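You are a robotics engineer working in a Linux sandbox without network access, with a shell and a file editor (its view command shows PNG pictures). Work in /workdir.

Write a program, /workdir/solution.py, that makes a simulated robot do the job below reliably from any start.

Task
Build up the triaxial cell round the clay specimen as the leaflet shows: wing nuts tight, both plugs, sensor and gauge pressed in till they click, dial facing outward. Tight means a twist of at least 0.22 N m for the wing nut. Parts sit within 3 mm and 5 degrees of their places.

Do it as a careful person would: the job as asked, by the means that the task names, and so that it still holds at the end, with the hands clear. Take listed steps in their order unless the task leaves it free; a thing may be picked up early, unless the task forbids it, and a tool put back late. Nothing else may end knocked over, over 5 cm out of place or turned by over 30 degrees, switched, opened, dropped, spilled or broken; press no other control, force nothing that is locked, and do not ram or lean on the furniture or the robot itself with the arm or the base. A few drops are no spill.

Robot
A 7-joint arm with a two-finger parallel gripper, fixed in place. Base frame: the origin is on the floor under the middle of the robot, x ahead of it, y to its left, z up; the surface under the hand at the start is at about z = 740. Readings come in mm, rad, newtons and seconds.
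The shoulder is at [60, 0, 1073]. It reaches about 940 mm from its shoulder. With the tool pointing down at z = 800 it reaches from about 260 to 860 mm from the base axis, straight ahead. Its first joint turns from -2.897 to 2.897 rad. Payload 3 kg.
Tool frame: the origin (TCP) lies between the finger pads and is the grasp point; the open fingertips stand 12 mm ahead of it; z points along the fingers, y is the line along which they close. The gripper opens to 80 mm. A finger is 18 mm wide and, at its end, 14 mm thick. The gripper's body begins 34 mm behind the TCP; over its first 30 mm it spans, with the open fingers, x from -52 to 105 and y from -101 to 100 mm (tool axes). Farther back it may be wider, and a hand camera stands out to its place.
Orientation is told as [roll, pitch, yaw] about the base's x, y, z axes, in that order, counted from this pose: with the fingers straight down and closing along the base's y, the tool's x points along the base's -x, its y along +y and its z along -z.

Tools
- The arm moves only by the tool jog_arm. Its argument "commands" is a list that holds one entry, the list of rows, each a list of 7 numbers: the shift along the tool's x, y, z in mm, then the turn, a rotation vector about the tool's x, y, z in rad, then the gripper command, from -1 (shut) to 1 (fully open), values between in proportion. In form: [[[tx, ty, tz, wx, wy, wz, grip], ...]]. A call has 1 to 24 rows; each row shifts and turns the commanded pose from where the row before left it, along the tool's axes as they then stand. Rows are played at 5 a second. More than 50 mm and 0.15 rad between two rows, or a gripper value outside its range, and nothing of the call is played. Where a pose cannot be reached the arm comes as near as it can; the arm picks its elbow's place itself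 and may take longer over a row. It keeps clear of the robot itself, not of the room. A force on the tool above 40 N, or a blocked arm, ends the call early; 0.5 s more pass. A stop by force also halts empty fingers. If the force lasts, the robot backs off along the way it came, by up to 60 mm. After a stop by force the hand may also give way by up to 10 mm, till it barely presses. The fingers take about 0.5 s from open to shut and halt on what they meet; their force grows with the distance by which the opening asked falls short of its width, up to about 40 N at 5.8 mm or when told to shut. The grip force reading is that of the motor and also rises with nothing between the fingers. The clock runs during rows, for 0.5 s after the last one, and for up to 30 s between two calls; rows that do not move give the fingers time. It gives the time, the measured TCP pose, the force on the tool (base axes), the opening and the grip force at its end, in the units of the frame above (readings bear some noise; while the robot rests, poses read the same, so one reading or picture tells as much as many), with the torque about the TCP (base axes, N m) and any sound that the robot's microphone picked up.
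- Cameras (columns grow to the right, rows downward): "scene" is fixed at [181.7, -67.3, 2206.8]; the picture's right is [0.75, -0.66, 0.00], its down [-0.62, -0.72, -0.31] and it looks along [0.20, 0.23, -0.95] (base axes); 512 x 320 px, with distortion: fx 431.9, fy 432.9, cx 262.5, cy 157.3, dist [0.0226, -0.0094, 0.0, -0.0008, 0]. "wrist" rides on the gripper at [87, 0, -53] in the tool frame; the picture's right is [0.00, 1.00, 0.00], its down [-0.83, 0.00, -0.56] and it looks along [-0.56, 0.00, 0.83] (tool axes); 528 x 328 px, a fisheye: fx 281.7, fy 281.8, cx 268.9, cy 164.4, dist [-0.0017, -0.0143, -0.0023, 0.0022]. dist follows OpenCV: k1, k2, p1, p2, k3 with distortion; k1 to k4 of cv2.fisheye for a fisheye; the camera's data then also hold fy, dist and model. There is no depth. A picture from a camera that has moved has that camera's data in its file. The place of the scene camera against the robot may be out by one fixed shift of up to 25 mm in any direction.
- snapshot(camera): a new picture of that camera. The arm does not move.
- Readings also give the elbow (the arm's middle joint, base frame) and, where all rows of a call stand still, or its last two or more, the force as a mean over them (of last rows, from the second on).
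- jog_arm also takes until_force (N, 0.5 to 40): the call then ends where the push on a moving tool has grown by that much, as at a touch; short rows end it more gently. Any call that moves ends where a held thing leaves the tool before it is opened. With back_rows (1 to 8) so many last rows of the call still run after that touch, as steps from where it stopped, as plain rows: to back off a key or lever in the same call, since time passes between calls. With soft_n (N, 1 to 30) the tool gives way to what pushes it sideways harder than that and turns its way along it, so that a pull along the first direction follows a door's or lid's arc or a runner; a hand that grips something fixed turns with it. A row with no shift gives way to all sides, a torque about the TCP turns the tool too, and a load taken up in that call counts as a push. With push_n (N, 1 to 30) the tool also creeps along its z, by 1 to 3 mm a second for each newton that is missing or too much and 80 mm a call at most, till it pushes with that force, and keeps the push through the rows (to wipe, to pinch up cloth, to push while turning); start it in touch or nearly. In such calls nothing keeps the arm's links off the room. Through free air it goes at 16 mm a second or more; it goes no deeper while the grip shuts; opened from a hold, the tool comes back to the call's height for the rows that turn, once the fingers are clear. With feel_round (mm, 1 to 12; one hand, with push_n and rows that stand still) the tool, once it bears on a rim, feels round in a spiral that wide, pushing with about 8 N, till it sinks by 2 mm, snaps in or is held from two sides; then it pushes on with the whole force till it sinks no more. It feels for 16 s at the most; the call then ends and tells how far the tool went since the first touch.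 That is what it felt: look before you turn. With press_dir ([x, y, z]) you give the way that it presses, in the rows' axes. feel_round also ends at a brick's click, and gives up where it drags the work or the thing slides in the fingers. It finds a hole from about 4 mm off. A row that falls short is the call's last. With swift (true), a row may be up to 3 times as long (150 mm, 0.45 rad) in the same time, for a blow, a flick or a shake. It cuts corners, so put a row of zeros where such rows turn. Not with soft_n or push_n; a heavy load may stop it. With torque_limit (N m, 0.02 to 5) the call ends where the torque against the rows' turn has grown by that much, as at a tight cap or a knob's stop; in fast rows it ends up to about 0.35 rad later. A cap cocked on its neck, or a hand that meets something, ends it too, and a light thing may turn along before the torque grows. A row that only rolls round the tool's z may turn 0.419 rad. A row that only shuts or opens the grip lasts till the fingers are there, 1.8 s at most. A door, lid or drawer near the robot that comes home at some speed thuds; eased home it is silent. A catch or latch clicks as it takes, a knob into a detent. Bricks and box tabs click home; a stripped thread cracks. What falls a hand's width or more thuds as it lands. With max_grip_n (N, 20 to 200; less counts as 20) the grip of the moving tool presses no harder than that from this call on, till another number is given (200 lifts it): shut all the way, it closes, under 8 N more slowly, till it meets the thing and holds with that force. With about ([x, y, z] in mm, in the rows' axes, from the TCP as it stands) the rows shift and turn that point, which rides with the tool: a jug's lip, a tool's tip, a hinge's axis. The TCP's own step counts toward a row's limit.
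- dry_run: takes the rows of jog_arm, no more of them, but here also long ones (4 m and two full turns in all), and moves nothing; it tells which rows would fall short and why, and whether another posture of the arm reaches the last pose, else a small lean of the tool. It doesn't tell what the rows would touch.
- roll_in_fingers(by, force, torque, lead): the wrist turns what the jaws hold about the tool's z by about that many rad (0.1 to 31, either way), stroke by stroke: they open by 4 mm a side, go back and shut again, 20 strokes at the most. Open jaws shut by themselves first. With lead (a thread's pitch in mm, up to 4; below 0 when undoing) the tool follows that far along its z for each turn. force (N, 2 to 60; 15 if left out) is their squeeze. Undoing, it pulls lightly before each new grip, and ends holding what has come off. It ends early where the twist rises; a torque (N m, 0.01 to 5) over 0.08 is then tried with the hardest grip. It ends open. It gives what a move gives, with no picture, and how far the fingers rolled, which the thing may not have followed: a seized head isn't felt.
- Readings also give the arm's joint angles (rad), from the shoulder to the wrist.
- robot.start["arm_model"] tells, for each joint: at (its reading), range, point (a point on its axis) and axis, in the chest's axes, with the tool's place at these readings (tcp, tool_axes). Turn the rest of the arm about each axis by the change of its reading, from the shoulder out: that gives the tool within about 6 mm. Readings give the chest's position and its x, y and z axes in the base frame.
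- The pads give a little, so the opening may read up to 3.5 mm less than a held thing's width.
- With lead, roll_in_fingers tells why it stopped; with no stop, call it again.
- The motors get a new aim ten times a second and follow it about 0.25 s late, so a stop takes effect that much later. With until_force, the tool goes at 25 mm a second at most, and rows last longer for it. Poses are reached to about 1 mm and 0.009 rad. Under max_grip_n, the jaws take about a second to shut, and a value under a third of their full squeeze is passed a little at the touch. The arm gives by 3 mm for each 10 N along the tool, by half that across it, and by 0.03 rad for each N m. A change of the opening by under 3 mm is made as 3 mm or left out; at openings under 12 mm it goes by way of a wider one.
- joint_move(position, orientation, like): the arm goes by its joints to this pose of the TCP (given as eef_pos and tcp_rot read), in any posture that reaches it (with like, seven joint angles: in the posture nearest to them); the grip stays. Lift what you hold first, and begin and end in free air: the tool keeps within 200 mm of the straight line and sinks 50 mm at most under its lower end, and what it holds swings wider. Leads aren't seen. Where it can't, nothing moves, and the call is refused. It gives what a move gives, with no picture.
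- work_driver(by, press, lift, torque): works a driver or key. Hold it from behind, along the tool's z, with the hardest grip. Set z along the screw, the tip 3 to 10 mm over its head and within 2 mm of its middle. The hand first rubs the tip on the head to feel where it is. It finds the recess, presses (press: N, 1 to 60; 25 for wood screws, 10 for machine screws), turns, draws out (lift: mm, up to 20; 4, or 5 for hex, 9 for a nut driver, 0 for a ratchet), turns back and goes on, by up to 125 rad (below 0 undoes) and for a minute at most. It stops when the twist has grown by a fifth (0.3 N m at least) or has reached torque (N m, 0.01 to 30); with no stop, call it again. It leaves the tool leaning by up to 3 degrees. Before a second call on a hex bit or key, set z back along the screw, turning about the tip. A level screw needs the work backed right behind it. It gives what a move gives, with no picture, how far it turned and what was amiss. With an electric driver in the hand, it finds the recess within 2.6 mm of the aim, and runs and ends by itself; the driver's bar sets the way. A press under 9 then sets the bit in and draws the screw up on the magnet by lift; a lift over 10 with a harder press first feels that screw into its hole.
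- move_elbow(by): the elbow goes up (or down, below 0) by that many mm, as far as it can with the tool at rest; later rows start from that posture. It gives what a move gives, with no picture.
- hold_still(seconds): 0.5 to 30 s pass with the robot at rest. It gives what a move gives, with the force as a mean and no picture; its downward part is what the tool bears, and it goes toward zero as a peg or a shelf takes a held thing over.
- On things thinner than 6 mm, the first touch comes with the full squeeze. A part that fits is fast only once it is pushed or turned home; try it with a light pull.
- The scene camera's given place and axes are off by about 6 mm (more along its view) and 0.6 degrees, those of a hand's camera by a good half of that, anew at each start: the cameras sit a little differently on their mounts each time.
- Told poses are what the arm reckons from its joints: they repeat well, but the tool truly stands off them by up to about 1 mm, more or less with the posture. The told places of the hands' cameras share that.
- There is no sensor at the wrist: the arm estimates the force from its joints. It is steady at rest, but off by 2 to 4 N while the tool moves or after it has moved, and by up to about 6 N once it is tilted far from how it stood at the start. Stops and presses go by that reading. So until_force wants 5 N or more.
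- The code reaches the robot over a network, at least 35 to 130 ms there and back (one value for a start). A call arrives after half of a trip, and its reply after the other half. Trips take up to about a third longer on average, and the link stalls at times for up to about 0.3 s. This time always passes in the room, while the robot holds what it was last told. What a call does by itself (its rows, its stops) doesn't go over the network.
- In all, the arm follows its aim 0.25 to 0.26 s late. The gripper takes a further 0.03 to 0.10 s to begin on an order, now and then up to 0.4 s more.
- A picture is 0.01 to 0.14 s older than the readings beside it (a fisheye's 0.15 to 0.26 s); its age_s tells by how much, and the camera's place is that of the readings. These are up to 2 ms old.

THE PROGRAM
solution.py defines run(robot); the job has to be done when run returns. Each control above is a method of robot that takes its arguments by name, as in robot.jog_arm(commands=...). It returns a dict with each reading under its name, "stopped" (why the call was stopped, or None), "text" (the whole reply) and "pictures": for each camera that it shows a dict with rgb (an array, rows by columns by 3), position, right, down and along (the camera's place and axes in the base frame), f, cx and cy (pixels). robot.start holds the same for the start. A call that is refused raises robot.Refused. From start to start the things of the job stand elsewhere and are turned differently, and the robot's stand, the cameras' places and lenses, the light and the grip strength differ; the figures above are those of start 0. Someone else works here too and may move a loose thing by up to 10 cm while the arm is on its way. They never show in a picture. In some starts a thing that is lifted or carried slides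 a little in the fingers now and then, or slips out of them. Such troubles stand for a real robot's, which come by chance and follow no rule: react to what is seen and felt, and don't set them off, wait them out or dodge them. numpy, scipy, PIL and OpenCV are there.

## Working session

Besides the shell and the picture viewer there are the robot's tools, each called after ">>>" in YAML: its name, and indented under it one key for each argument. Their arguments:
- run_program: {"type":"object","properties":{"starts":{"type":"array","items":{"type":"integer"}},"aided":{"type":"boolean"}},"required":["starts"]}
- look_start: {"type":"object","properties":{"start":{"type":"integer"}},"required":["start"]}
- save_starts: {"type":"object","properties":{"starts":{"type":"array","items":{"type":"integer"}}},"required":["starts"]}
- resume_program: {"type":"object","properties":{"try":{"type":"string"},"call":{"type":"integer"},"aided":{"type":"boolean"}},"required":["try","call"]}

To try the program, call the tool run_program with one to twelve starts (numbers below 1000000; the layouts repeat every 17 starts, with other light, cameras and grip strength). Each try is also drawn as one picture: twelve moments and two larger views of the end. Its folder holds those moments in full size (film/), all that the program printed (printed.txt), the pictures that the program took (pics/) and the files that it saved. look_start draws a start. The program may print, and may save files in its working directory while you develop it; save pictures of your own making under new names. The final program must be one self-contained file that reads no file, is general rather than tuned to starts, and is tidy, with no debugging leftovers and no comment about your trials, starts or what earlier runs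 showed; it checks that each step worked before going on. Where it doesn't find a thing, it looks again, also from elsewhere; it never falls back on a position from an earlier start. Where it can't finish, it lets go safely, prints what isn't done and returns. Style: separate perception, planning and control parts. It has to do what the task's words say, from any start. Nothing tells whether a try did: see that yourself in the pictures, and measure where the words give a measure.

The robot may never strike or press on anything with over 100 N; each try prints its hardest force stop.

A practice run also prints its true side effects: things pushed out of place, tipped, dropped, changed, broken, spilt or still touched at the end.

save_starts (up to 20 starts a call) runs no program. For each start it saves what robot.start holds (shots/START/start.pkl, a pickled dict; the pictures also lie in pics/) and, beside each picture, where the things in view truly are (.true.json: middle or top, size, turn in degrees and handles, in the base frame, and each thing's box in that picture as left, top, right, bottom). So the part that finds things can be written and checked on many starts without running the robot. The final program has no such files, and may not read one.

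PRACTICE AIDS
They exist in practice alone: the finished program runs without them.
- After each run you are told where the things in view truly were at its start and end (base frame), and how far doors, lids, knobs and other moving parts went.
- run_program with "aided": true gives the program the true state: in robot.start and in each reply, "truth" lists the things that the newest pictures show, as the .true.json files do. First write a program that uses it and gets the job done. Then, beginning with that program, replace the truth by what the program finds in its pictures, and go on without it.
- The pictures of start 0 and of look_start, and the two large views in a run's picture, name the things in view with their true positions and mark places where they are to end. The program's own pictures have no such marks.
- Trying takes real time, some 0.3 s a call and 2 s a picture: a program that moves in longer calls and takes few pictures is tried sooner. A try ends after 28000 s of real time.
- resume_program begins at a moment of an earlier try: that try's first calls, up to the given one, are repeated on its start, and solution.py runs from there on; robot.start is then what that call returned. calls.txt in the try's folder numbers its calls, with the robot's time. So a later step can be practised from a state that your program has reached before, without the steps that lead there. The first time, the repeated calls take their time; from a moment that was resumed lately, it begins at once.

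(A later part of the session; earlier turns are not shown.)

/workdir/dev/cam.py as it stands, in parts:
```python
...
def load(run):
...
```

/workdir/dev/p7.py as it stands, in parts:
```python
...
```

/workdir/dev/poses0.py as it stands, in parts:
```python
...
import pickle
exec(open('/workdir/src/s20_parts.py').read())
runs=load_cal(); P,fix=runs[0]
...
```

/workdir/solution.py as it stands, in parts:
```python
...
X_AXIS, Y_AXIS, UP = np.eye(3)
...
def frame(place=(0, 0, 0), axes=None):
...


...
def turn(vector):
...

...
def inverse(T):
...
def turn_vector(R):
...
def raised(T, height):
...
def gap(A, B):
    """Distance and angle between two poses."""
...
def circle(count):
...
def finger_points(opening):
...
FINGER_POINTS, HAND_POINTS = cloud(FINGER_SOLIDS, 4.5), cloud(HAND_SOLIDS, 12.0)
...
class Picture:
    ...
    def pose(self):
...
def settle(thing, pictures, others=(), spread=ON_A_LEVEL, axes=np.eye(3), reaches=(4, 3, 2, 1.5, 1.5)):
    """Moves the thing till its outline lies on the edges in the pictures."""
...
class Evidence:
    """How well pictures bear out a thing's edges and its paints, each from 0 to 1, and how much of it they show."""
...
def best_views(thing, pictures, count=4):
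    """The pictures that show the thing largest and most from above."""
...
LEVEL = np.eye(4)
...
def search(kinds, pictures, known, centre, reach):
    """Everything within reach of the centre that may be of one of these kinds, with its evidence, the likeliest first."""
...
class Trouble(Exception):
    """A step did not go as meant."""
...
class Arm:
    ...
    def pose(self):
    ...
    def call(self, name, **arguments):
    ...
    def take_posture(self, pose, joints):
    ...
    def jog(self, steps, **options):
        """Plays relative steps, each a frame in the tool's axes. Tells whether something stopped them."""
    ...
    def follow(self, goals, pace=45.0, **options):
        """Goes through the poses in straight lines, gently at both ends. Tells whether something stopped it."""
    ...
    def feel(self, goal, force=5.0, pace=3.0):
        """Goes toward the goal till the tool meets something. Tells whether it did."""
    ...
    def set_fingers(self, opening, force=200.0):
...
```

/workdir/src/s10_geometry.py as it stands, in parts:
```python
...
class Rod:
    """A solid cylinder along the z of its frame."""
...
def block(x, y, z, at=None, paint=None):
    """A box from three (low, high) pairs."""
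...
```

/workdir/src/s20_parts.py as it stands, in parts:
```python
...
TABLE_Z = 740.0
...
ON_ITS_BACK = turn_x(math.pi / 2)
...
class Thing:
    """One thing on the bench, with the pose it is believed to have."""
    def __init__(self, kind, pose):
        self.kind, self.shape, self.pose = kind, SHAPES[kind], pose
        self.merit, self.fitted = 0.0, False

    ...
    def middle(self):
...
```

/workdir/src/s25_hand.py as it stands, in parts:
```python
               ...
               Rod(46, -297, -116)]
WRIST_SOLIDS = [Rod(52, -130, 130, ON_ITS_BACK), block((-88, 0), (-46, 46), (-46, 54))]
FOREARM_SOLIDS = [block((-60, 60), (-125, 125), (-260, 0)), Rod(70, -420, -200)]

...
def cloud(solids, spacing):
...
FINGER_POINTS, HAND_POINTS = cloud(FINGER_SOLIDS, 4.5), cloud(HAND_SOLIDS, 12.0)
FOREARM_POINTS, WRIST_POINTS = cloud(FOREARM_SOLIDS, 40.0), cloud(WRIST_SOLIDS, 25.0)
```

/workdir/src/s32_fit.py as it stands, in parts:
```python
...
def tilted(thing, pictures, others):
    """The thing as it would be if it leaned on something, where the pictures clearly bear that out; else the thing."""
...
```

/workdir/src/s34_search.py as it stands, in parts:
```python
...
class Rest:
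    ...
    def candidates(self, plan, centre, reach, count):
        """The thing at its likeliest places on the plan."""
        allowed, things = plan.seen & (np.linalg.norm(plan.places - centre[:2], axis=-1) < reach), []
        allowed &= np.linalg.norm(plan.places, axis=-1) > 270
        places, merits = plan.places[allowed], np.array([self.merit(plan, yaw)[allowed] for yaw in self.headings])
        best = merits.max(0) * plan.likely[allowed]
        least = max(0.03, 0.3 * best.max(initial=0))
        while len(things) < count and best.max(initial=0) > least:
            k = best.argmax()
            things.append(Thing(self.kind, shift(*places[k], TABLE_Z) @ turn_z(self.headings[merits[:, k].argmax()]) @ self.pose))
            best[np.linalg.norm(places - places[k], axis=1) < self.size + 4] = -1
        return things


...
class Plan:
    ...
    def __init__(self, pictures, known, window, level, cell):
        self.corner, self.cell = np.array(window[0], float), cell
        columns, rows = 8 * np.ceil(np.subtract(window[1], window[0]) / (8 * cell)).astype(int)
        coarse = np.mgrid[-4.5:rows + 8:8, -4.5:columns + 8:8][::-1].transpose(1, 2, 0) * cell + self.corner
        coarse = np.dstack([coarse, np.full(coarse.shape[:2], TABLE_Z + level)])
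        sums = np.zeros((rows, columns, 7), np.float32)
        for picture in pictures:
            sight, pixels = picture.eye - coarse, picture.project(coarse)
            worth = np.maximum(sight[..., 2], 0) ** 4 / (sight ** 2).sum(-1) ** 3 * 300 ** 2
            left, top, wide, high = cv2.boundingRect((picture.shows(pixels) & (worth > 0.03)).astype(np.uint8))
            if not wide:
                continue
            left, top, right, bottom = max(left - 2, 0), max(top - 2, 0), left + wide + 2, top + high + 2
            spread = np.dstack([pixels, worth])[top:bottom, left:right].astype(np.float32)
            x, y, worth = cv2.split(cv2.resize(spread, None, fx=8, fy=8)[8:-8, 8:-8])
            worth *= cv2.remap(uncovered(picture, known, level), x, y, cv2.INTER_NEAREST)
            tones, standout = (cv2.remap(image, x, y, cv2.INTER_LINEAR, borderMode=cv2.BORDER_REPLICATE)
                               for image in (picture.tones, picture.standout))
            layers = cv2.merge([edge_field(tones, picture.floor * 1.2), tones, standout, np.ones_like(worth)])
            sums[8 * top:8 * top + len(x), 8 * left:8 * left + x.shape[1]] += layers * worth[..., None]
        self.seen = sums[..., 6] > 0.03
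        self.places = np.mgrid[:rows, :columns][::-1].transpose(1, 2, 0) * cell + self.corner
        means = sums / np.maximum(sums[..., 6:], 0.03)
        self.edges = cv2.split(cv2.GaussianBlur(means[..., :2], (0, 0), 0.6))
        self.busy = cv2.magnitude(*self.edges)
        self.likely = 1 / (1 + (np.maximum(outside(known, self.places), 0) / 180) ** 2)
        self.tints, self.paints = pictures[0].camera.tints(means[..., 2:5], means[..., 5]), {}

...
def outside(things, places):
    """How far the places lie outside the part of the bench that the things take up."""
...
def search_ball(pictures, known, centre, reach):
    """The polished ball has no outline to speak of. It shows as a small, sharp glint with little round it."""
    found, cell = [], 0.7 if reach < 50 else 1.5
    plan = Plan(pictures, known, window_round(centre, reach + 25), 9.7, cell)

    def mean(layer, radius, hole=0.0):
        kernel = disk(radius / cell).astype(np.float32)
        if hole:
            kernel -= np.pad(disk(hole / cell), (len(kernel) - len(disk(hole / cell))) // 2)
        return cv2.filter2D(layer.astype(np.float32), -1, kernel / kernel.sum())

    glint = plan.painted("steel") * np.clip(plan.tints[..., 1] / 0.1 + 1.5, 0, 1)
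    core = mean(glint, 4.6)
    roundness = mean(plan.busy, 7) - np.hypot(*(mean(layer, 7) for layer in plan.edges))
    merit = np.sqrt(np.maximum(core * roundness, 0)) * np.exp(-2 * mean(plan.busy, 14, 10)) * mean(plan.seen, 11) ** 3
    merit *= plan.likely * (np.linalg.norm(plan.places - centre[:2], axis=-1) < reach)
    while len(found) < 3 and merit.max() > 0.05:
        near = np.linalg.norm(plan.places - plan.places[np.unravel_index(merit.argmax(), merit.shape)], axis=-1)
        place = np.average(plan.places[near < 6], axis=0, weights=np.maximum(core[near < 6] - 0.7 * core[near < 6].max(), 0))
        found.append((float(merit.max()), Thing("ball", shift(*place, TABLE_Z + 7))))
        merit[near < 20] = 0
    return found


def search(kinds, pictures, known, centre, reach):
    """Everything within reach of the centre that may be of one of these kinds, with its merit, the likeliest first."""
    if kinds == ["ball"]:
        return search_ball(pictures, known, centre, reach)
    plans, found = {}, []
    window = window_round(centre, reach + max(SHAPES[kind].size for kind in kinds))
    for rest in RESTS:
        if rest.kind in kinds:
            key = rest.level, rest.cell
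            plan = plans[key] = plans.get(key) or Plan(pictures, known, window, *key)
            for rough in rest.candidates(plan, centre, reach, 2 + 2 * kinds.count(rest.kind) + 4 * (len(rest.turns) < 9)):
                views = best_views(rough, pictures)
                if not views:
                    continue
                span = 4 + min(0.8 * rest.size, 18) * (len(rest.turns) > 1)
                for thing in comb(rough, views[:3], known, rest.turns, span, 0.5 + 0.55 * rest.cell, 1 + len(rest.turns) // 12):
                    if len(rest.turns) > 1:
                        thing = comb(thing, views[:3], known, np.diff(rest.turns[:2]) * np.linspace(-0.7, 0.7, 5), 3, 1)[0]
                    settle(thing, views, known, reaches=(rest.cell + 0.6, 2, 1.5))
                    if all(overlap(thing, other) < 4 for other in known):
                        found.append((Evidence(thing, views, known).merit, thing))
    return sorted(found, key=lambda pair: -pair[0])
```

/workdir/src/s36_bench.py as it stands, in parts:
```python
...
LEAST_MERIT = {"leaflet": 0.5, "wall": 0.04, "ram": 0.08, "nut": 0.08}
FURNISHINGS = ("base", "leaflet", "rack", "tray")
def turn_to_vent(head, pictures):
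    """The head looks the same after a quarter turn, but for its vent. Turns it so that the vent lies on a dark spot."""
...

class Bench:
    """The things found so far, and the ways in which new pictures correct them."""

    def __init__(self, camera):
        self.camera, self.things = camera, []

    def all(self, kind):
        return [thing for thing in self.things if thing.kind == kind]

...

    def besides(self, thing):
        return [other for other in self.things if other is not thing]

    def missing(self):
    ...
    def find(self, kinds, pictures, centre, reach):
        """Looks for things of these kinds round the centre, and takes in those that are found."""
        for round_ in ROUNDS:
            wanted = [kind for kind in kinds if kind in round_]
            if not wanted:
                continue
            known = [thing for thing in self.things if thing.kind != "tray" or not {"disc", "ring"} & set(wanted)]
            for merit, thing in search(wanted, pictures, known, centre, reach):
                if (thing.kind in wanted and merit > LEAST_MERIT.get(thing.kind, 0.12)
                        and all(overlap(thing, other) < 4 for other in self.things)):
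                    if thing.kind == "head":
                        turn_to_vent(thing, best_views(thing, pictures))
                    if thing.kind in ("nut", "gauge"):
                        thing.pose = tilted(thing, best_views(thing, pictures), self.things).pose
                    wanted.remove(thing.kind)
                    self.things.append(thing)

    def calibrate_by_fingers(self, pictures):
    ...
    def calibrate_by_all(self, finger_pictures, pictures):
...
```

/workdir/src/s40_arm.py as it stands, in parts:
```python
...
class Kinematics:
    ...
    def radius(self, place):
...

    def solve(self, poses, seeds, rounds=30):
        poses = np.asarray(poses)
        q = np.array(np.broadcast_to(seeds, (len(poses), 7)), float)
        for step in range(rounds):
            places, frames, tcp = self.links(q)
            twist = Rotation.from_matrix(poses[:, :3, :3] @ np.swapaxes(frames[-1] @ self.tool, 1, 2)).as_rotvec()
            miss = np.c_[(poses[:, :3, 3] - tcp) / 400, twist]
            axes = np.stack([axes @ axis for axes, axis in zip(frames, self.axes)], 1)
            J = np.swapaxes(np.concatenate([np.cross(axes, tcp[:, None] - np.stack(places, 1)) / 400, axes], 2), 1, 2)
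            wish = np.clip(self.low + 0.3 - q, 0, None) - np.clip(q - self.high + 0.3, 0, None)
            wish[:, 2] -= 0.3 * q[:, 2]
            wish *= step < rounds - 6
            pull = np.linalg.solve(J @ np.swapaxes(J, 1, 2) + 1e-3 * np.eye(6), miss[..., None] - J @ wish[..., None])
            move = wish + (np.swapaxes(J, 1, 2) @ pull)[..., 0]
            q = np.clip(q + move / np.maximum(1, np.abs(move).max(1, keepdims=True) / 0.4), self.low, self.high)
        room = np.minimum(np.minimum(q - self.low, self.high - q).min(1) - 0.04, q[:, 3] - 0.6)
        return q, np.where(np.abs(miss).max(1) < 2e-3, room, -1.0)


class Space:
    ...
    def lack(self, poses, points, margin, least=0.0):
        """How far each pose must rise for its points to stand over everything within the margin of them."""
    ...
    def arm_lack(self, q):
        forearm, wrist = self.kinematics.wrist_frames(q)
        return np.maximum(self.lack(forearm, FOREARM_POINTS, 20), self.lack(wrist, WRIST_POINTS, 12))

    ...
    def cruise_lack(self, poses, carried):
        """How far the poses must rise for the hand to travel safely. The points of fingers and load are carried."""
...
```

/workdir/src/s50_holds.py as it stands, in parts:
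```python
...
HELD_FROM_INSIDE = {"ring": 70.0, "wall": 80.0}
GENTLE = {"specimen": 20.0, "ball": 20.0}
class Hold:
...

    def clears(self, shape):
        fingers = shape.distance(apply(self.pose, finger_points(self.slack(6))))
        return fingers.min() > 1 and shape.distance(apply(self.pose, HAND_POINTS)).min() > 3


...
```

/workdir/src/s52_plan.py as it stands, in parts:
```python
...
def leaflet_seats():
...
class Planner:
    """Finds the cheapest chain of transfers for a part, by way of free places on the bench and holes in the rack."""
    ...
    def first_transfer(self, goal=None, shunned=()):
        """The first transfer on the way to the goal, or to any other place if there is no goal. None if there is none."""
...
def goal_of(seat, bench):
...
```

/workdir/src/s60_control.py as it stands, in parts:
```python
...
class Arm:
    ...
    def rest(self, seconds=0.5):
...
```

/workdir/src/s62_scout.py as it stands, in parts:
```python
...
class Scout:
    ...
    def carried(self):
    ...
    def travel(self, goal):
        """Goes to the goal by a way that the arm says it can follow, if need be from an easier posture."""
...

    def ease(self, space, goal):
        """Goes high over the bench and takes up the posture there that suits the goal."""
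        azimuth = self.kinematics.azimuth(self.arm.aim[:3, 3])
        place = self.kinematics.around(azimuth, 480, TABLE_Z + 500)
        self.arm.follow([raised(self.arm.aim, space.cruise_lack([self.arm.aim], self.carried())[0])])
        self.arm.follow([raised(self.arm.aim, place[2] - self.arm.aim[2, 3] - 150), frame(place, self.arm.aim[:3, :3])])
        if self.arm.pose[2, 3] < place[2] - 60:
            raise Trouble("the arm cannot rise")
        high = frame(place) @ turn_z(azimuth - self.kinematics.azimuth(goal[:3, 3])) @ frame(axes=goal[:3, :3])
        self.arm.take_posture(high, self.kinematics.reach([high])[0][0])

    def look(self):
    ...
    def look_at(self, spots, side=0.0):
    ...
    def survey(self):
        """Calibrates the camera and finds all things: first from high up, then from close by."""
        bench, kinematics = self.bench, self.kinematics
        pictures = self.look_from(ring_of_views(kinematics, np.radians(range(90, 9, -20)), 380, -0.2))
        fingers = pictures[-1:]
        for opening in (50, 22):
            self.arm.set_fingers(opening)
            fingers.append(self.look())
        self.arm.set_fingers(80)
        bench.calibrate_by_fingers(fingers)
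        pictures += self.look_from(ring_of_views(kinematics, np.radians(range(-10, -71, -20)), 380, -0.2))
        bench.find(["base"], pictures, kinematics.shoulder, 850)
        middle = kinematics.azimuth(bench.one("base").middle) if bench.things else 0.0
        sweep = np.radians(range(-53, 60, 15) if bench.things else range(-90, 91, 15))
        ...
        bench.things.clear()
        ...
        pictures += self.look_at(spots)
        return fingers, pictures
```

View /workdir/dev/a.png

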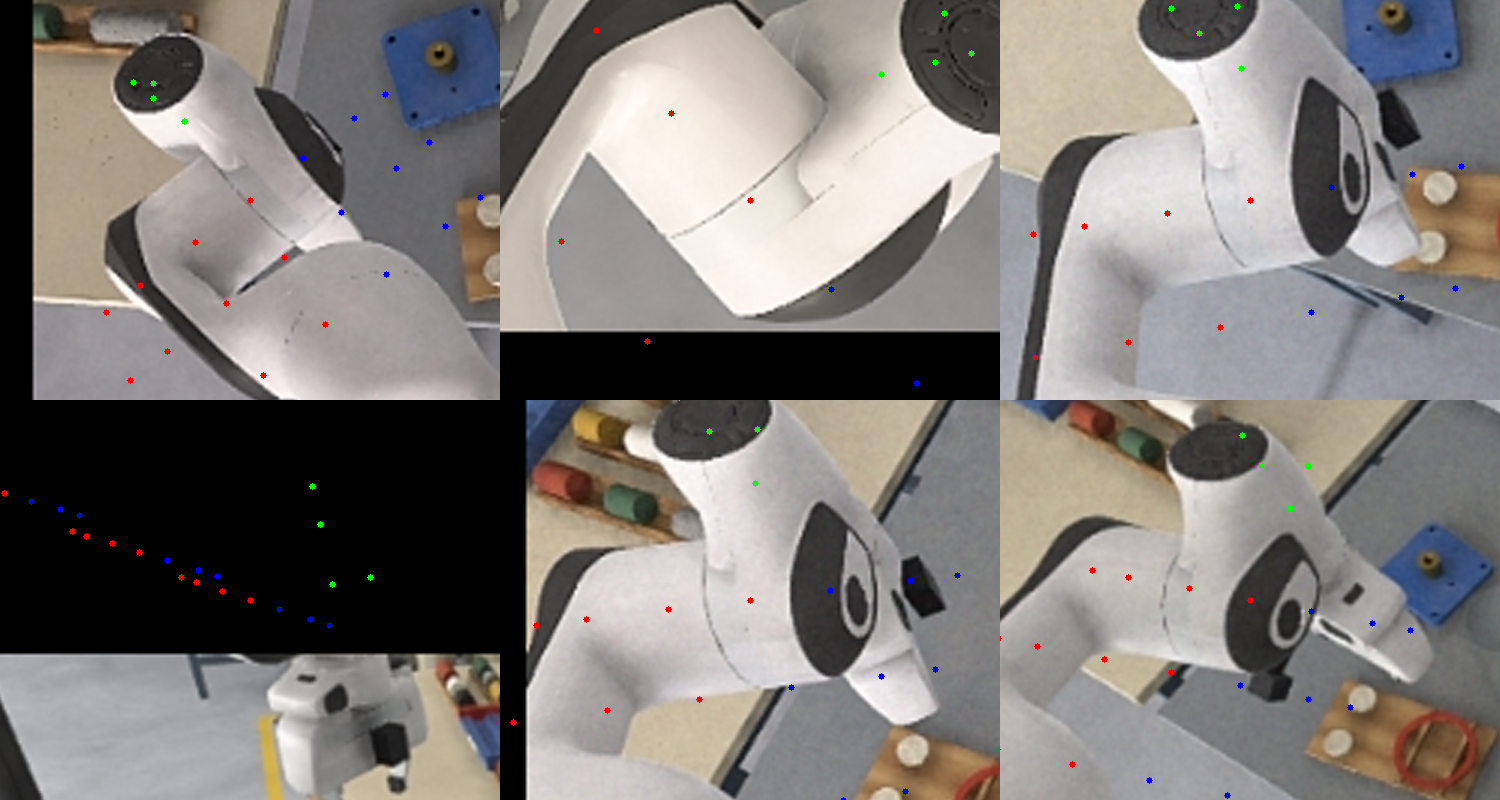

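```bash
cd /workdir; python3 - <<'EOF'
s=open('src/s25_hand.py').read()
s=s.replace("Rod(52, -130, 130, ON_ITS_BACK)","Rod(48, -125, 62, ON_ITS_BACK)").replace("block((-60, 60), (-125, 125), (-260, 0)), Rod(70, -420, -200)","block((-46, 46), (20, 120), (-260, 0)), Rod(68, -420, -200)")
s=s.replace("cloud(FOREARM_SOLIDS, 40.0), cloud(WRIST_SOLIDS, 25.0)","cloud(FOREARM_SOLIDS, 28.0), cloud(WRIST_SOLIDS, 20.0)")
open('src/s25_hand.py','w').write(s)
s=open('src/s40_arm.py').read()
s=s.replace("FOREARM_POINTS, 20)","FOREARM_POINTS, 12)")
open('src/s40_arm.py','w').write(s)
EOF
OMP_NUM_THREADS=1 python3 dev/p7.py; sleep 120; cat dev/o1.txt dev/o2.txt
```

```text
40
[[   4.73   37.     -1.      0.01  113.91   -0.03   22.89    1.  ]
 [   4.73   37.     -1.      0.65  113.91    0.76   10.58    1.  ]
 [   4.91   35.     -1.      0.15  113.91    0.13   10.6     1.  ]
 [   4.91   35.     -1.      0.62  113.91    0.71   10.58    1.  ]
 [   5.17   35.     -0.97    0.06  113.96    0.13   22.06    1.  ]
 [   5.17   35.     -0.97    0.06  113.96    0.2    17.64    1.  ]
 [   5.39   37.     -0.97   -0.02  113.96   -0.04   34.87    1.  ]
 [   5.39   37.     -0.97    0.28  113.96    0.36   38.46    1.  ]
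 [   5.57   35.     -0.97   -0.13  113.96    0.13   17.83    1.  ]
 [   5.57   35.     -0.97   -0.12  113.96    0.12   17.06    1.  ]
 [   5.6    24.     -1.      0.15  113.91    0.14   10.6     1.  ]
 [   5.6    24.     -1.      0.6   113.91    0.67   35.45    1.  ]
 [   5.66   37.     -0.87   -1.    114.01   -1.   -211.24    1.  ]
 [   5.66   37.     -0.87   -1.    114.01   -1.   -211.24    1.  ]]
```

```bash
cd /workdir; cat dev/o1.txt dev/o2.txt
python3 - <<'EOF'
s=open('/workdir/src/s36_bench.py').read()
s=s.replace('''        self.camera, self.things = camera, []
''','''        self.camera, self.things, self.footprint, self.last_seen = camera, [], [], {}
''')
s=s.replace('''    def besides(self, thing):''','''    def loose(self, kind):
        """Of the things of this kind that are not fitted yet, the one that showed best."""
        return max((thing for thing in self.all(kind) if not thing.fitted), key=lambda thing: thing.merit, default=None)

    def besides(self, thing):''')
s=s.replace('''                    if thing.kind == "head":
                        turn_to_vent(thing, best_views(thing, pictures))
                    if thing.kind in ("nut", "gauge"):
                        thing.pose = tilted(thing, best_views(thing, pictures), self.things).pose
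                    wanted.remove(thing.kind)
                    self.things.append(thing)
''','''                    thing.merit = merit
                    add_details(thing, best_views(thing, pictures), self.things)
                    wanted.remove(thing.kind)
                    self.things.append(thing)

    def lose(self, thing):
        self.things.remove(thing)
        self.last_seen[thing.kind] = thing.middle

    def surroundings(self, thing):
        """What a thing can hide behind, or cannot reach into. The tray carries things."""
        return [other for other in self.besides(thing) if other.kind != "tray" or thing.kind not in ("disc", "ring")]

    def move(self, thing, pose):
        """Whatever is fitted to the cell goes along with its base, and whatever stands in the rack with the rack."""
        change = pose @ inverse(thing.pose)
        for other in self.besides(thing):
            if other.fitted and thing.kind == "base" or other.racked and thing.kind == "rack":
                other.pose = change @ other.pose
        thing.pose = pose

    def confirm(self, thing, pictures):
        """Corrects the pose of a thing that should be about where it was. Tells whether the pictures bear it out."""
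        others = self.surroundings(thing)
        if thing.kind == "ball":
            trials = search_ball(pictures, others, thing.middle, 20)
        else:
            trial = settle(Thing(thing.kind, thing.pose), pictures, others)
            trials = [(1.15 * Evidence(trial, pictures, others).merit, trial)]
            if thing.kind not in FURNISHINGS and not thing.fitted and not thing.racked and not thing.upright:
                trials += search([thing.kind], pictures, others, thing.middle, 20)
        merit, best = max(trials, key=lambda pair: pair[0], default=(0.0, thing))
        self.noted = merit
        if merit < 0.7 * LEAST_MERIT.get(thing.kind, 0.12):
            return False
        if thing.kind in ("nut", "gauge") and not best.leaning and not best.upright:
            best = tilted(best, pictures, others)
        self.move(thing, best.pose)
        return True
''')
s=s.replace('''class Bench:''','''def add_details(thing, pictures, others):
    if thing.kind == "head":
        turn_to_vent(thing, pictures)
    if thing.kind in ("nut", "gauge") and not thing.upright:
        thing.pose = tilted(thing, pictures, others).pose


class Bench:''')
open('/workdir/src/s36_bench.py','w').write(s)
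s=open('/workdir/src/s20_parts.py').read()
s=s.replace("self.merit, self.fitted = 0.0, False","self.merit, self.fitted, self.racked = 0.0, False, False")
open('/workdir/src/s20_parts.py','w').write(s)
s=open('/workdir/src/s62_scout.py').read()
s=s.replace('''        return fingers, pictures
''','''        bench.calibrate_by_all(fingers, pictures)
        bench.things = [thing for thing in bench.things if thing.kind in FURNISHINGS]
        bench.find(bench.missing(), pictures, centre, 700)
        bench.footprint = [Thing(thing.kind, thing.pose) for thing in bench.things]

    def seek(self, kind):
        """Looks for a missing thing: round the place where it was last seen, and then all over the bench."""
        bench, known = self.bench, len(self.bench.things)
        self.arm.set_fingers(80)
        grid = np.mgrid[-60:1000:130, -1000:1000:130, TABLE_Z:TABLE_Z + 1].reshape(3, -1).T
        rounds = [(grid[outside(bench.footprint, grid) < 70], self.kinematics.shoulder, 950)]
        if kind in bench.last_seen:
            last = np.r_[bench.last_seen[kind][:2], TABLE_Z]
            rounds.insert(0, (last + 75 * circle(4), last, 190))
        for spots, centre, reach in rounds:
            bench.find([kind], self.look_at([spot for spot in spots if 240 < self.kinematics.radius(spot) < 950]), centre, reach)
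            if len(bench.things) > known:
                return bench.things[-1]
        raise Trouble(f"the {kind} is nowhere to be seen")
''')
s=s.replace('''    def ease(self, space, goal):''','''    def hover(self, tool):
        """Goes to the travelling height over a pose, in a posture that leaves the arm room on its way down to it."""
        space = self.space()
        over = raised(tool, space.cruise_lack([tool], self.carried())[0])
        self.travel(over)
        (now, room), (best, _) = self.kinematics.solve([tool], self.arm.joints, 12, 0.0), self.kinematics.reach([tool])
        if room[0] < 0 or space.arm_lack(now)[0] > max(-10, space.arm_lack(best)[0] + 3):
            high = raised(over, 60)
            self.arm.follow([high])
            self.arm.take_posture(high, self.kinematics.solve([high], best)[0][0])
            self.arm.move(over)

    def ease(self, space, goal):''')
open('/workdir/src/s62_scout.py','w').write(s)
s=open('/workdir/src/s40_arm.py').read()
s=s.replace("def solve(self, poses, seeds, rounds=30):","def solve(self, poses, seeds, rounds=30, elbow_pull=0.3):").replace("wish[:, 2] -= 0.3 * q[:, 2]","wish[:, 2] -= elbow_pull * q[:, 2]")
open('/workdir/src/s40_arm.py','w').write(s)
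EOF
cat > src/s64_fitter.py <<'EOF'
# ============================================================================
# Control, 3: taking a part and putting it somewhere
# ============================================================================

class Fitter(Scout):
    """Carries out transfers. Each end of one is looked at first, and each step is checked by feel."""

    def rise(self):
        """Goes straight up to the travelling height."""
        self.arm.follow([raised(self.arm.aim, self.space().cruise_lack([self.arm.aim], self.carried())[0])], pace=20)

    def lower(self, tool, beyond=0.0, force=5.0):
        """Goes straight down to the pose, or a little beyond it, till something is met. Gives the height that is left."""
        left = self.arm.aim[2, 3] - tool[2, 3]
        if left < 25 or not self.arm.feel(raised(tool, 14), 8.0, 5.0):
            self.arm.feel(raised(tool, -beyond), force, 2.0)
        return self.arm.pose[2, 3] - tool[2, 3]

    def line_up(self, tool, height):
        """Stands the hand so high over the pose. It comes there from above, so that small corrections are not lost."""
        if self.arm.aim[2, 3] - tool[2, 3] < height + 4:
            self.arm.move(raised(self.arm.aim, tool[2, 3] + height + 4 - self.arm.aim[2, 3]))
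        self.arm.move(raised(tool, self.arm.aim[2, 3] - tool[2, 3] - 2), raised(tool, height), pace=25)

    def pick(self, part, transfer):
        """Takes the part, if a close look shows it where the transfer expects it. Tells whether it did."""
        arm, hold, expected = self.arm, transfer.hold, part.pose
        grasp = inverse(part.pose) @ transfer.start @ hold.pose
        arm.set_fingers(80)
        self.hover(part.pose @ grasp)
        pictures = []
        for _ in range(2):
            pictures.append(self.look())
            if not self.bench.confirm(part, pictures):
                self.bench.lose(part)
                return False
            distance, angle = gap(expected @ grasp, part.pose @ grasp)
            if distance > 4 or angle > 0.12:
                return False
            points = np.vstack([HAND_POINTS, finger_points(80)])
            height = max(30.0, self.space().lack([part.pose @ grasp], points, 7)[0] + 8) - 4 * (len(pictures) - 1)
            self.line_up(part.pose @ grasp, height)
        arm.set_fingers(transfer.start_opening)
        left = self.lower(part.pose @ grasp)
        if left > 2.5:
            raise Trouble(f"something is in the way of the fingers at the {part.kind}")
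        if arm.reading["stopped"]:
            arm.follow([raised(arm.aim, 1.2)])
        width = arm.set_fingers(HELD_FROM_INSIDE.get(part.kind, 0.0), GENTLE.get(part.kind, 200.0))
        if not hold.takes(width):
            arm.set_fingers(transfer.start_opening)
            raise Trouble(f"the fingers did not get the {part.kind}")
        self.held, self.grip_width = part, width
        self.grasp = centred(inverse(part.pose) @ arm.pose, grasp)
        part.racked = False
        self.rise()
        self.check_load()
        return True

    def check_load(self):
        """The fingers close in, or spread, when the part has left them."""
        if abs(self.arm.width - self.grip_width) > 3 and not 4 < self.arm.width < 68:
            part, self.held = self.held, None
            part.pose = frame(self.arm.pose[:3, 3])
            self.bench.lose(part)
            raise Trouble(f"the {part.kind} slipped out of the fingers")

    def place(self, transfer):
        """Brings the held part to the transfer's stand and lets go of it there."""
        stand, part = transfer.stand, self.held
        before = stand.host.pose if stand.host else LEVEL
        self.hover(transfer.end @ self.grasp)
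        self.check_load()
        change = LEVEL
        if stand.host:
            if not self.bench.confirm(stand.host, [self.look()]):
                raise Trouble(f"the {stand.host.kind} is not where it was")
            change = stand.host.pose @ inverse(before)
        tool = change @ transfer.end @ self.grasp
        self.line_up(tool, self.arm.aim[2, 3] - tool[2, 3] - 4)
        getattr(self, "put_" + stand.way)(tool)
        part.pose, part.racked = change @ stand.pose, bool(stand.host) and stand.host.kind == "rack"
        self.let_go(transfer.end_opening)

    def let_go(self, opening):
        if self.held and (self.held.kind in HELD_FROM_INSIDE or self.arm.opening < opening):
            self.arm.set_fingers(opening if self.held.kind in HELD_FROM_INSIDE else max(opening, self.arm.width + 5))
        self.held = None
        self.rise()

    def put_set(self, tool):
        left = self.lower(tool, 5)
        if abs(left) > 3.5:
            raise Trouble(f"the {self.held.kind} does not come to rest at its height")

    def put_drop(self, tool):
        if self.lower(tool) > 3:
            raise Trouble(f"something is in the way of the {self.held.kind}")

    def feel_round(self, reach=4.0, push=10.0):
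        down = self.arm.aim[:3, :3].T @ -UP
        self.arm.jog([LEVEL] * 3, push_n=push, feel_round=reach, press_dir=down.tolist())

    def put_slide(self, tool, short=2.5):
        """Lowers the part into or over its host. Where it stands on a rim, it feels round for the way in."""
        left = self.lower(tool, 4)
        for _ in range(2):
            if left > short:
                self.feel_round()
                tool = frame((*self.arm.aim[:2, 3], tool[2, 3]), tool[:3, :3])
                left = self.lower(tool, 4)
        if not -3.5 < left <= short:
            raise Trouble(f"the {self.held.kind} does not go in")

    def put_press(self, tool):
        self.put_slide(tool, 6.0)
        self.arm.heard = ""
        self.arm.feel(raised(self.arm.aim, -14), 32.0, 1.5)
        if "click" not in self.arm.heard:
            raise Trouble(f"the {self.held.kind} did not click")

    def put_screw(self, tool):
        left = self.lower(tool, 4)
        self.roll(20, 0.12)

    def roll(self, angle, torque):
        reading = self.arm.call("roll_in_fingers", by=angle, lead=1.25, force=30, torque=torque)
        self.arm.aim, self.arm.opening = self.arm.pose, self.arm.width
        return reading


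def centred(measured, meant):
    """The grasp as measured, but for what the closing fingers set right: they draw the part to their middle."""
    error = inverse(meant) @ measured
    return meant @ frame(error[:3, 3] * (1, 0, 1)) @ turn(turn_vector(error) * (0, 1, 0))
EOF
python3 - <<'EOF'
s=open('/workdir/src/s50_holds.py').read()
s=s.replace('''    def clears(self''','''    def takes(self, width):
        """Whether this reading of the opening fits the hold. The pads give a little."""
        return -4 < width - self.width < 2 if self.exact else 4 < width < self.width + 4

    def clears(self''')
open('/workdir/src/s50_holds.py','w').write(s)
EOF
cat > src/s66_job.py <<'EOF'
# ============================================================================
# Control, 4: the job
# ============================================================================

class Job(Fitter):
    def __init__(self, robot):
        super().__init__(robot)
        self.seats = leaflet_seats()

    def fit(self, seat):
        for _ in range(8):
            part = self.bench.loose(seat.kind) or self.seek(seat.kind)
            goal = goal_of(seat, self.bench)
            transfer = Planner(self.space(part), self.bench, part).first_transfer(goal)
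            if transfer is None:
                raise Trouble(f"there is no way to take the {part.kind}")
            if not self.pick(part, transfer):
                continue
            self.place(transfer)
            if transfer.stand is goal:
                part.pose, part.fitted, seat.part = seat.pose(self.bench), True, part
                return
            part.merit += 1
        raise Trouble(f"the {seat.name} could not be fitted")

    def run(self):
        if not self.bench.things:
            self.survey()
        for seat in self.seats:
            if not seat.part:
                self.fit(seat)


def run(robot):
    Job(robot).run()
EOF
cat > dev/hook.py <<'EOF'
# ---- development only: logging and checkpoints
import pickle,json,os,time,traceback
np.set_printoptions(precision=1,suppress=True,linewidth=200)
CFG=json.load(open('/workdir/dev/cfg.json'))
NAMES={'cell base':'base','red sealing ring':'ring','porous disc':'disc','clay specimen':'specimen','brass loading cap':'cap','steel ball':'ball','clear cell wall':'wall','blue cell head':'head','loading ram':'ram','wing nut':'nut','yellow vent plug':'vent plug','blue pressure sensor':'sensor','pressure gauge':'gauge','red blanking plug':'red plug','ball holder':'holder','ribbed parts board':'tray'}
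LOG=open('log.txt','w'); STATE=dict(calls=0,truth=[],pics=0,job=None)
def log(*a): print(f"[{STATE['calls']}]",*a,file=LOG,flush=True)
class Spy:
    def __init__(s,r): s.r=r; s.start=r.start; s.Refused=r.Refused
    def __getattr__(s,n):
        def f(**k):
            STATE['calls']+=1; r=getattr(s.r,n)(**k)
            if n=='snapshot': STATE['truth']=r.get('truth',[]); STATE['pics']+=1
            elif n!='dry_run':
                extra=[l for l in r['text'].split('\n') if l and not l.startswith(('time_s','eef','tcp_','force','moment','width','gripper_f','joint','elbow','chest','mean f','mean m'))]
                if extra or len(k)>1 and 'max_grip_n' not in k: log('  ',n[:4],{a:b for a,b in k.items() if a not in('commands','press_dir','position','orientation','like')},np.array(r['eef_pos']),'F',r['force'],'w',r['width'],[e[:150] for e in extra])
            return r
        return f
def err(t):
    c=[x for x in STATE['truth'] if NAMES.get(x['name'])==t.kind]
    if not c: return ''
    x=min(c,key=lambda x:np.linalg.norm(x['centre']-t.middle)); return f"true-belief {x['centre']-t.middle} tilt {x['tilt']} yaw {x['yaw']}"
def wrap_method(cls,name,before=None,after=None):
    old=getattr(cls,name)
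    def new(s,*a,**k):
        if before: before(s,*a,**k)
        try: r=old(s,*a,**k)
        except Trouble as e:
            if not hasattr(e,'said'): e.said=1; log('TROUBLE',name,e); print('trouble:',name,e)
            raise
        if after: after(s,r,*a,**k)
        return r
    setattr(cls,name,new)
tl=lambda T:round(math.degrees(math.acos(max(-1,min(1,-T[2,2])))))
def _c0(s,t,p,*a): STATE['was']=t.pose
wrap_method(Bench,'confirm',_c0,lambda s,r,t,p,*a:log('confirm',t.kind,r,round(s.noted,2),'moved',t.pose[:3,3]-STATE['was'][:3,3],round(gap(t.pose,STATE['was'])[1],3),err(t)))
wrap_method(Fitter,'pick',lambda s,p,t:log('PICK',p.kind,p.middle,'cost',round(t.cost),'tilt',tl(t.start@t.hold.pose),tl(t.end@t.hold.pose),'->',t.stand.way,t.stand.host and t.stand.host.kind,'w',t.hold.width,t.hold.exact,t.start_opening),lambda s,r,p,t:log('picked',r,s.arm.width))
wrap_method(Fitter,'place')
wrap_method(Fitter,'lower',None,lambda s,r,*a,**k:log('lower left',round(r,1),'xy off',(s.arm.pose-a[0])[:2,3]))
wrap_method(Scout,'seek',lambda s,k:(log('SEEK',k),print('seek',k)),lambda s,r,k:log('found',r.middle,r.merit,err(r)))
def _look(s,p):
    if p.load: log('in hand',p.load.kind,err(p.load))
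    if CFG.get('save'): pickle.dump(dict(rgb=p.rgb,tool=p.tool,opening=p.opening,load=p.load and (p.load.kind,p.load.pose),things=[(t.kind,t.pose,t.fitted) for t in s.bench.things if t is not s.held],truth=STATE['truth'],mount=s.bench.camera.mount,grey=s.bench.camera.grey),open(f"look{STATE['calls']:04d}.pkl",'wb'))
wrap_method(Scout,'look',None,_look)
def checkpoint(s,name):
    b=s.bench; idx=lambda t:None if t is None else b.things.index(t)
    d=dict(things=[{k:v for k,v in vars(t).items() if k!='shape'} for t in b.things],foot=[(t.kind,t.pose) for t in b.footprint],cam=vars(b.camera),seats=[idx(x.part) for x in s.seats],aim=s.arm.aim,opening=s.arm.opening,kin=vars(s.kinematics),last=b.last_seen)
    pickle.dump(d,open(f"cp{STATE['calls']}.pkl",'wb')); log('CHECKPOINT',name,'t',s.arm.reading['time_s'],'cpu',round(time.process_time()))
wrap_method(Scout,'survey',None,lambda s,r:(log('survey missing',s.bench.missing(),' '.join(f'{t.kind[:4]}{t.merit:.2f}' for t in s.bench.things)),checkpoint(s,'survey')))
wrap_method(Job,'fit',None,lambda s,r,seat:checkpoint(s,seat.name))
def restore(robot,path):
    d=pickle.load(open(path,'rb')); st=pickle.load(open('/workdir/shots/0/start.pkl','rb'))
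    real=robot.start; robot.start=st; job=Job(robot); robot.start=real
    job.arm.reading=robot.hold_still(seconds=0.5); job.arm.aim,job.arm.opening=d['aim'],d['opening']
    b=job.bench; vars(b.camera).update(d['cam']); vars(job.kinematics).update(d['kin']); b.last_seen=d['last']
    for x in d['things']: t=Thing(x['kind'],x['pose']); vars(t).update(x); b.things.append(t)
    b.footprint=[Thing(*x) for x in d['foot']]
    for seat,k in zip(job.seats,d['seats']): seat.part=None if k is None else b.things[k]
    STATE['calls']=int(os.path.basename(path)[2:-4])+1
    return job
def run(robot):
    robot=Spy(robot)
    job=restore(robot,'/workdir/runs/'+CFG['resume']) if CFG.get('resume') else Job(robot)
    if CFG.get('only'): job.seats=[s for s in job.seats if s.kind in CFG['only'] or s.part]
    try: experiment(job) if 'experiment' in globals() else job.run()
    except Exception: print(traceback.format_exc()[-900:]); log(traceback.format_exc())
    print('calls',STATE['calls'],'pics',STATE['pics'],'cpu',round(time.process_time()),'t',job.arm.reading['time_s'])
EOF
echo '{"save":true}' > dev/cfg.json; python3 dev/build.py dev/hook.py; python3 -c "
import ast;ast.parse(open('solution.py').read())"; cat dev/build.py
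```

```text
51 28  vent 48 red  46 gaug 41 sens 37 (gaug 34) nut 40 nut 38 nut 35 nut 23 wall 15 ram 32 ball 30/1.2 (ball 18)
52 29  gaug 51 red  49 vent 39 sens 39 (gaug 33) nut 48 nut 38 nut 37 wall 21 nut 20 ram 31 ball 31/2.1
53 27  gaug 48[X 1mm 177d] sens 46 red  39 (gaug 37) vent 37 nut 45 nut 35 nut 20~19 wall 17 nut 10[X 31mm 111d] ram 25 ball 38/1.4
54 28  vent 46 sens 45 red  45 gaug 45 (gaug 32) nut 43 nut 42 nut 35 nut 32 wall 17 ram 22 ball 22/1.5 (ball 13)
55 25  red  45 vent 39 gaug 31[X 28mm 159d] sens 31 (gaug 27) nut 35 nut 30 nut 28 nut 26 wall 14 (nut 13) ram 27 ball 33/0.5
56 25  gaug 51 vent 44 red  41 sens 37 (gaug 28) nut 47 nut 43 nut 30 nut 24 wall 22 ram 39 ball 29/0.3
57 25  gaug 55 vent 53 red  49 sens 43 (gaug 36) nut 40 nut 40 nut 33 nut 31[X 1mm 8d]~8 wall 20 ram 43 ball 22/0.3 (ball 15)
58 24  gaug 43 red  36 sens 36 vent 33 (gaug 25) nut 42 nut 38 nut 35 nut 27 wall 11 ram 33 ball 35/1.6
64 23 ['nut'] sens 62 red  50 gaug 48 vent 34 (gaug 31) (vent 19) nut 40 nut 36 nut 34 wall 19 ram 30 ball 38/0.6
59 29 ['red plug'] vent 41 hold 37 sens 36[X 1mm 90d] gaug 18~17 (gaug 10) nut 37 nut 35 nut 35 nut 32 wall 16 ram 25 ball 25/0.4 (ball 15)
60 29  gaug 56 vent 51 red  48 sens 44 (gaug 32) nut 44 nut 43 nut 42 nut 26 wall 24 ram 39 ball 29/1.7
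61 27 ['nut'] vent 49 gaug 47 sens 45 red  34 (gaug 30) nut 39 nut 38 nut 35 wall 11 ram 30 ball 30/2.2 (ball 18)
62 27  vent 43 red  38 sens 36 gaug 26~9 (gaug 20) nut 46 nut 42 nut 26 nut 13[X 83mm 52d] wall 11 (nut 11) ram 29 ball 35/1.4 (ball 20)
63 25  red  33 vent 30 gaug 28[X 29mm 175d] (gaug 26) sens 26 nut 38 nut 29 nut 26 nut 24 wall 8 ram 20 ball 41/2.0
65 26 ['nut'] vent 51 red  34 sens 30 gaug 29 (gaug 22) nut 35 nut 31 wall 18 nut 11[X 19mm 127d] (nut 7) ram 29 ball 23/0.5 (ball 18)
66 24  gaug 43 red  37 sens 32 (gaug 28) vent 23 nut 45 nut 34 nut 30 nut 19 wall 8 ram 18 ball 33/1.4 (ball 17)
67 25 ['nut'] gaug 54 (disc 45) vent 45 sens 43 red  35 (gaug 35) nut 44 nut 37 wall 20 nut 17[X 72mm 157d] ram 27 ball 33/0.9 (ball 22)
import glob,sys
parts=[open(f).read().strip('\n') for f in sorted(glob.glob('/workdir/src/s*.py'))]
parts+=[open(f).read().strip('\n') for f in sys.argv[1:]]
src='\n\n\n'.join(parts)+'\n'
compile(src,'solution.py','exec')
open('/workdir/solution.py','w').write(src)
```

```bash
cd /workdir; python3 - <<'EOF'
s=open('src/s34_search.py').read()
s=s.replace("merits.max(0) * plan.likely[allowed]","merits.max(0)")
s=s.replace('''        self.likely = 1 / (1 + (np.maximum(outside(known, self.places), 0) / 180) ** 2)\n''','')
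s=s.replace('''    merit *= plan.likely * (np.linalg.norm(plan.places - centre[:2], axis=-1) < reach)
''','''    merit *= np.linalg.norm(plan.places - centre[:2], axis=-1) < reach
    merit /= 1 + (np.maximum(outside(known, plan.places), 0) / 180) ** 2
''')
s=s.replace("2 + 2 * kinds.count(rest.kind) + 4","2 + 3 * kinds.count(rest.kind) + 4")
open('src/s34_search.py','w').write(s)
EOF
python3 dev/build.py dev/hook.py
```

```text
(no output)
```

>>> run_program:
  starts: [64]
  aided: true

```text
start 64: the program ran to its end; ended at 199 s after 136 calls; force stops 0; side effects: cell seal is still touched; picture: runs/027_start64/film.png
truly, at the start (base frame, mm): cell base middle [397.0, 402.0, 837.0], turned -46.0 degrees; red sealing ring middle [159.0, 434.0, 759.0], turned -36.0 degrees; porous disc middle [33.0, 480.0, 760.0], turned -36.0 degrees; clay specimen middle [645.0, 231.0, 778.0], turned -134.0 degrees; porous disc middle [74.0, 538.0, 760.0], turned -36.0 degrees; brass loading cap middle [215.0, 289.0, 750.0], turned -118.0 degrees; steel ball middle [327.0, 153.0, 747.0], turned 178.0 degrees; clear cell wall middle [272.0, 554.0, 812.0], turned -87.0 degrees; blue cell head middle [175.0, 784.0, 763.0], turned -82.0 degrees; loading ram middle [486.0, 299.0, 778.0], turned -24.0 degrees; wing nut middle [609.0, 279.0, 749.0], turned -92.0 degrees; wing nut middle [453.0, 90.0, 749.0], turned -3.0 degrees; wing nut middle [527.0, 107.0, 749.0], turned -14.0 degrees; wing nut middle [609.0, -49.0, 749.0], turned -88.0 degrees; yellow vent plug middle [361.0, 119.0, 748.0], turned -42.0 degrees; blue pressure sensor middle [563.0, 36.0, 751.0], turned 164.0 degrees
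truly, at the end (base frame, mm): cell base middle [397.0, 402.0, 837.0], turned -46.0 degrees; red sealing ring middle [167.0, 467.0, 1234.0], turned 126.0 degrees; porous disc middle [33.0, 480.0, 760.0], turned -36.0 degrees; clay specimen middle [645.0, 231.0, 778.0], turned -134.0 degrees; porous disc middle [74.0, 538.0, 760.0], turned -36.0 degrees; brass loading cap middle [215.0, 289.0, 750.0], turned -118.0 degrees; clear cell wall middle [272.0, 554.0, 812.0], turned -87.0 degrees; blue cell head middle [175.0, 784.0, 763.0], turned -82.0 degrees; loading ram middle [486.0, 299.0, 778.0], turned -24.0 degrees; wing nut middle [609.0, 279.0, 749.0], turned -92.0 degrees; wing nut middle [453.0, 90.0, 749.0], turned -3.0 degrees; wing nut middle [527.0, 107.0, 749.0], turned -14.0 degrees; wing nut middle [609.0, -49.0, 749.0], turned -88.0 degrees; yellow vent plug middle [361.0, 119.0, 748.0], turned -42.0 degrees; blue pressure sensor middle [563.0, 36.0, 751.0], turned 164.0 degrees; pressure gauge middle [725.0, 66.0, 751.0], turned 5.0 degrees
trouble: place there is no way there
 (most recent call last):
  File "solution.py", line 2244, in run
    try: experiment(job) if 'experiment' in globals() else job.run()
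                                                           ~~~~~~~^^
  File "solution.py", line 2173, in run
    self.fit(seat)
    ~~~~~~~~^^^^^^
  File "solution.py", line 2206, in new
    try: r=old(s,*a,**k)
           ~~~^^^^^^^^^^
  File "solution.py", line 2161, in fit
    self.place(transfer)
    ~~~~~~~~~~^^^^^^^^^^
  File "solution.py", line 2206, in new
    try: r=old(s,*a,**k)
           ~~~^^^^^^^^^^
  File "solution.py", line 2077, in place
    self.hover(transfer.end @ self.grasp)
    ~~~~~~~~~~^^^^^^^^^^^^^^^^^^^^^^^^^^^
  File "solution.py", line 1921, in hover
    self.travel(over)
    ~~~~~~~~~~~^^^^^^
  File "solution.py", line 1915, in travel
    raise Unreachable("there is no way there")
<run_path>.Unreachable: there is no way there

calls 136 pics 32 cpu 75 t 199.1
```

```bash
cd /workdir; cut -c1-260 runs/027_start64/log.txt | head -30; tail -22 runs/027_start64/calls.txt | cut -c1-200
```

```text
[119] survey missing [] base0.57 leaf0.77 rack0.73 tray0.39 head0.74 ring0.73 disc0.87 disc0.86 cap0.81 hold0.71 spec0.70 sens0.61 gaug0.50 red 0.44 vent0.35 nut0.42 nut0.40 nut0.37 nut0.32 wall0.17 ram0.31 ball0.34
[119] CHECKPOINT survey t 139.5 cpu 74
[119] PICK ring [159.2 433.6 759.5] cost 15 tilt 0 0 -> drop base w 64.3 True 48.9
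[124] confirm ring True 0.63 moved [-0.4 -0.1 -0. ] 0.0 true-belief [ 0.2  0.5 -0.5] tilt 0 yaw -36.0
[127] confirm ring True 0.94 moved [ 0.1  0.1 -0. ] 0.012 true-belief [ 0.1  0.4 -0.5] tilt 0 yaw -36.0
[130]    jog_ {'until_force': 8.0} [159.3 433.5 780.4] F [0.3, 0.8, 0.4] w 48.6 []
[131]    jog_ {'until_force': 5.0} [159.2 433.3 765.8] F [0.1, 0.7, 0.5] w 48.6 []
[131] lower left -0.2 xy off [ 0.3 -0.3]
[133] picked True 65.3
[136]    join {} [ 166.5  467.5 1239.8] F [-1.0, 0.5, -0.3] w 65.3 []
[136] TROUBLE place there is no way there
[136] Traceback (most recent call last):
  File "solution.py", line 2244, in run
    try: experiment(job) if 'experiment' in globals() else job.run()
                                                           ~~~~~~~^^
  File "solution.py", line 2173, in run
    self.fit(seat)
    ~~~~~~~~^^^^^^
  File "solution.py", line 2206, in new
    try: r=old(s,*a,**k)
           ~~~^^^^^^^^^^
  File "solution.py", line 2161, in fit
    self.place(transfer)
    ~~~~~~~~~~^^^^^^^^^^
  File "solution.py", line 2206, in new
    try: r=old(s,*a,**k)
           ~~~^^^^^^^^^^
  File "solution.py", line 2077, in place
    self.hover(transfer.end @ self.grasp)
    ~~~~~~~~~~^^^^^^^^^^^^^^^^^^^^^^^^^^^
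115 135.8 s snapshot
116 135.9 s dry_run
117 138.5 s jog_arm
118 139.5 s hold_still
119 139.6 s snapshot
120 170.5 s jog_arm
121 170.6 s dry_run
122 173.6 s jog_arm
123 174.7 s hold_still
124 174.7 s snapshot
125 176.3 s jog_arm
126 177.4 s hold_still
127 177.4 s snapshot
128 178.3 s jog_arm
129 179.6 s jog_arm
130 180.8 s jog_arm
131 183.0 s jog_arm
132 188.9 s jog_arm
133 190.9 s jog_arm
134 191.8 s jog_arm
135 194.9 s jog_arm
136 199.1 s joint_move
```

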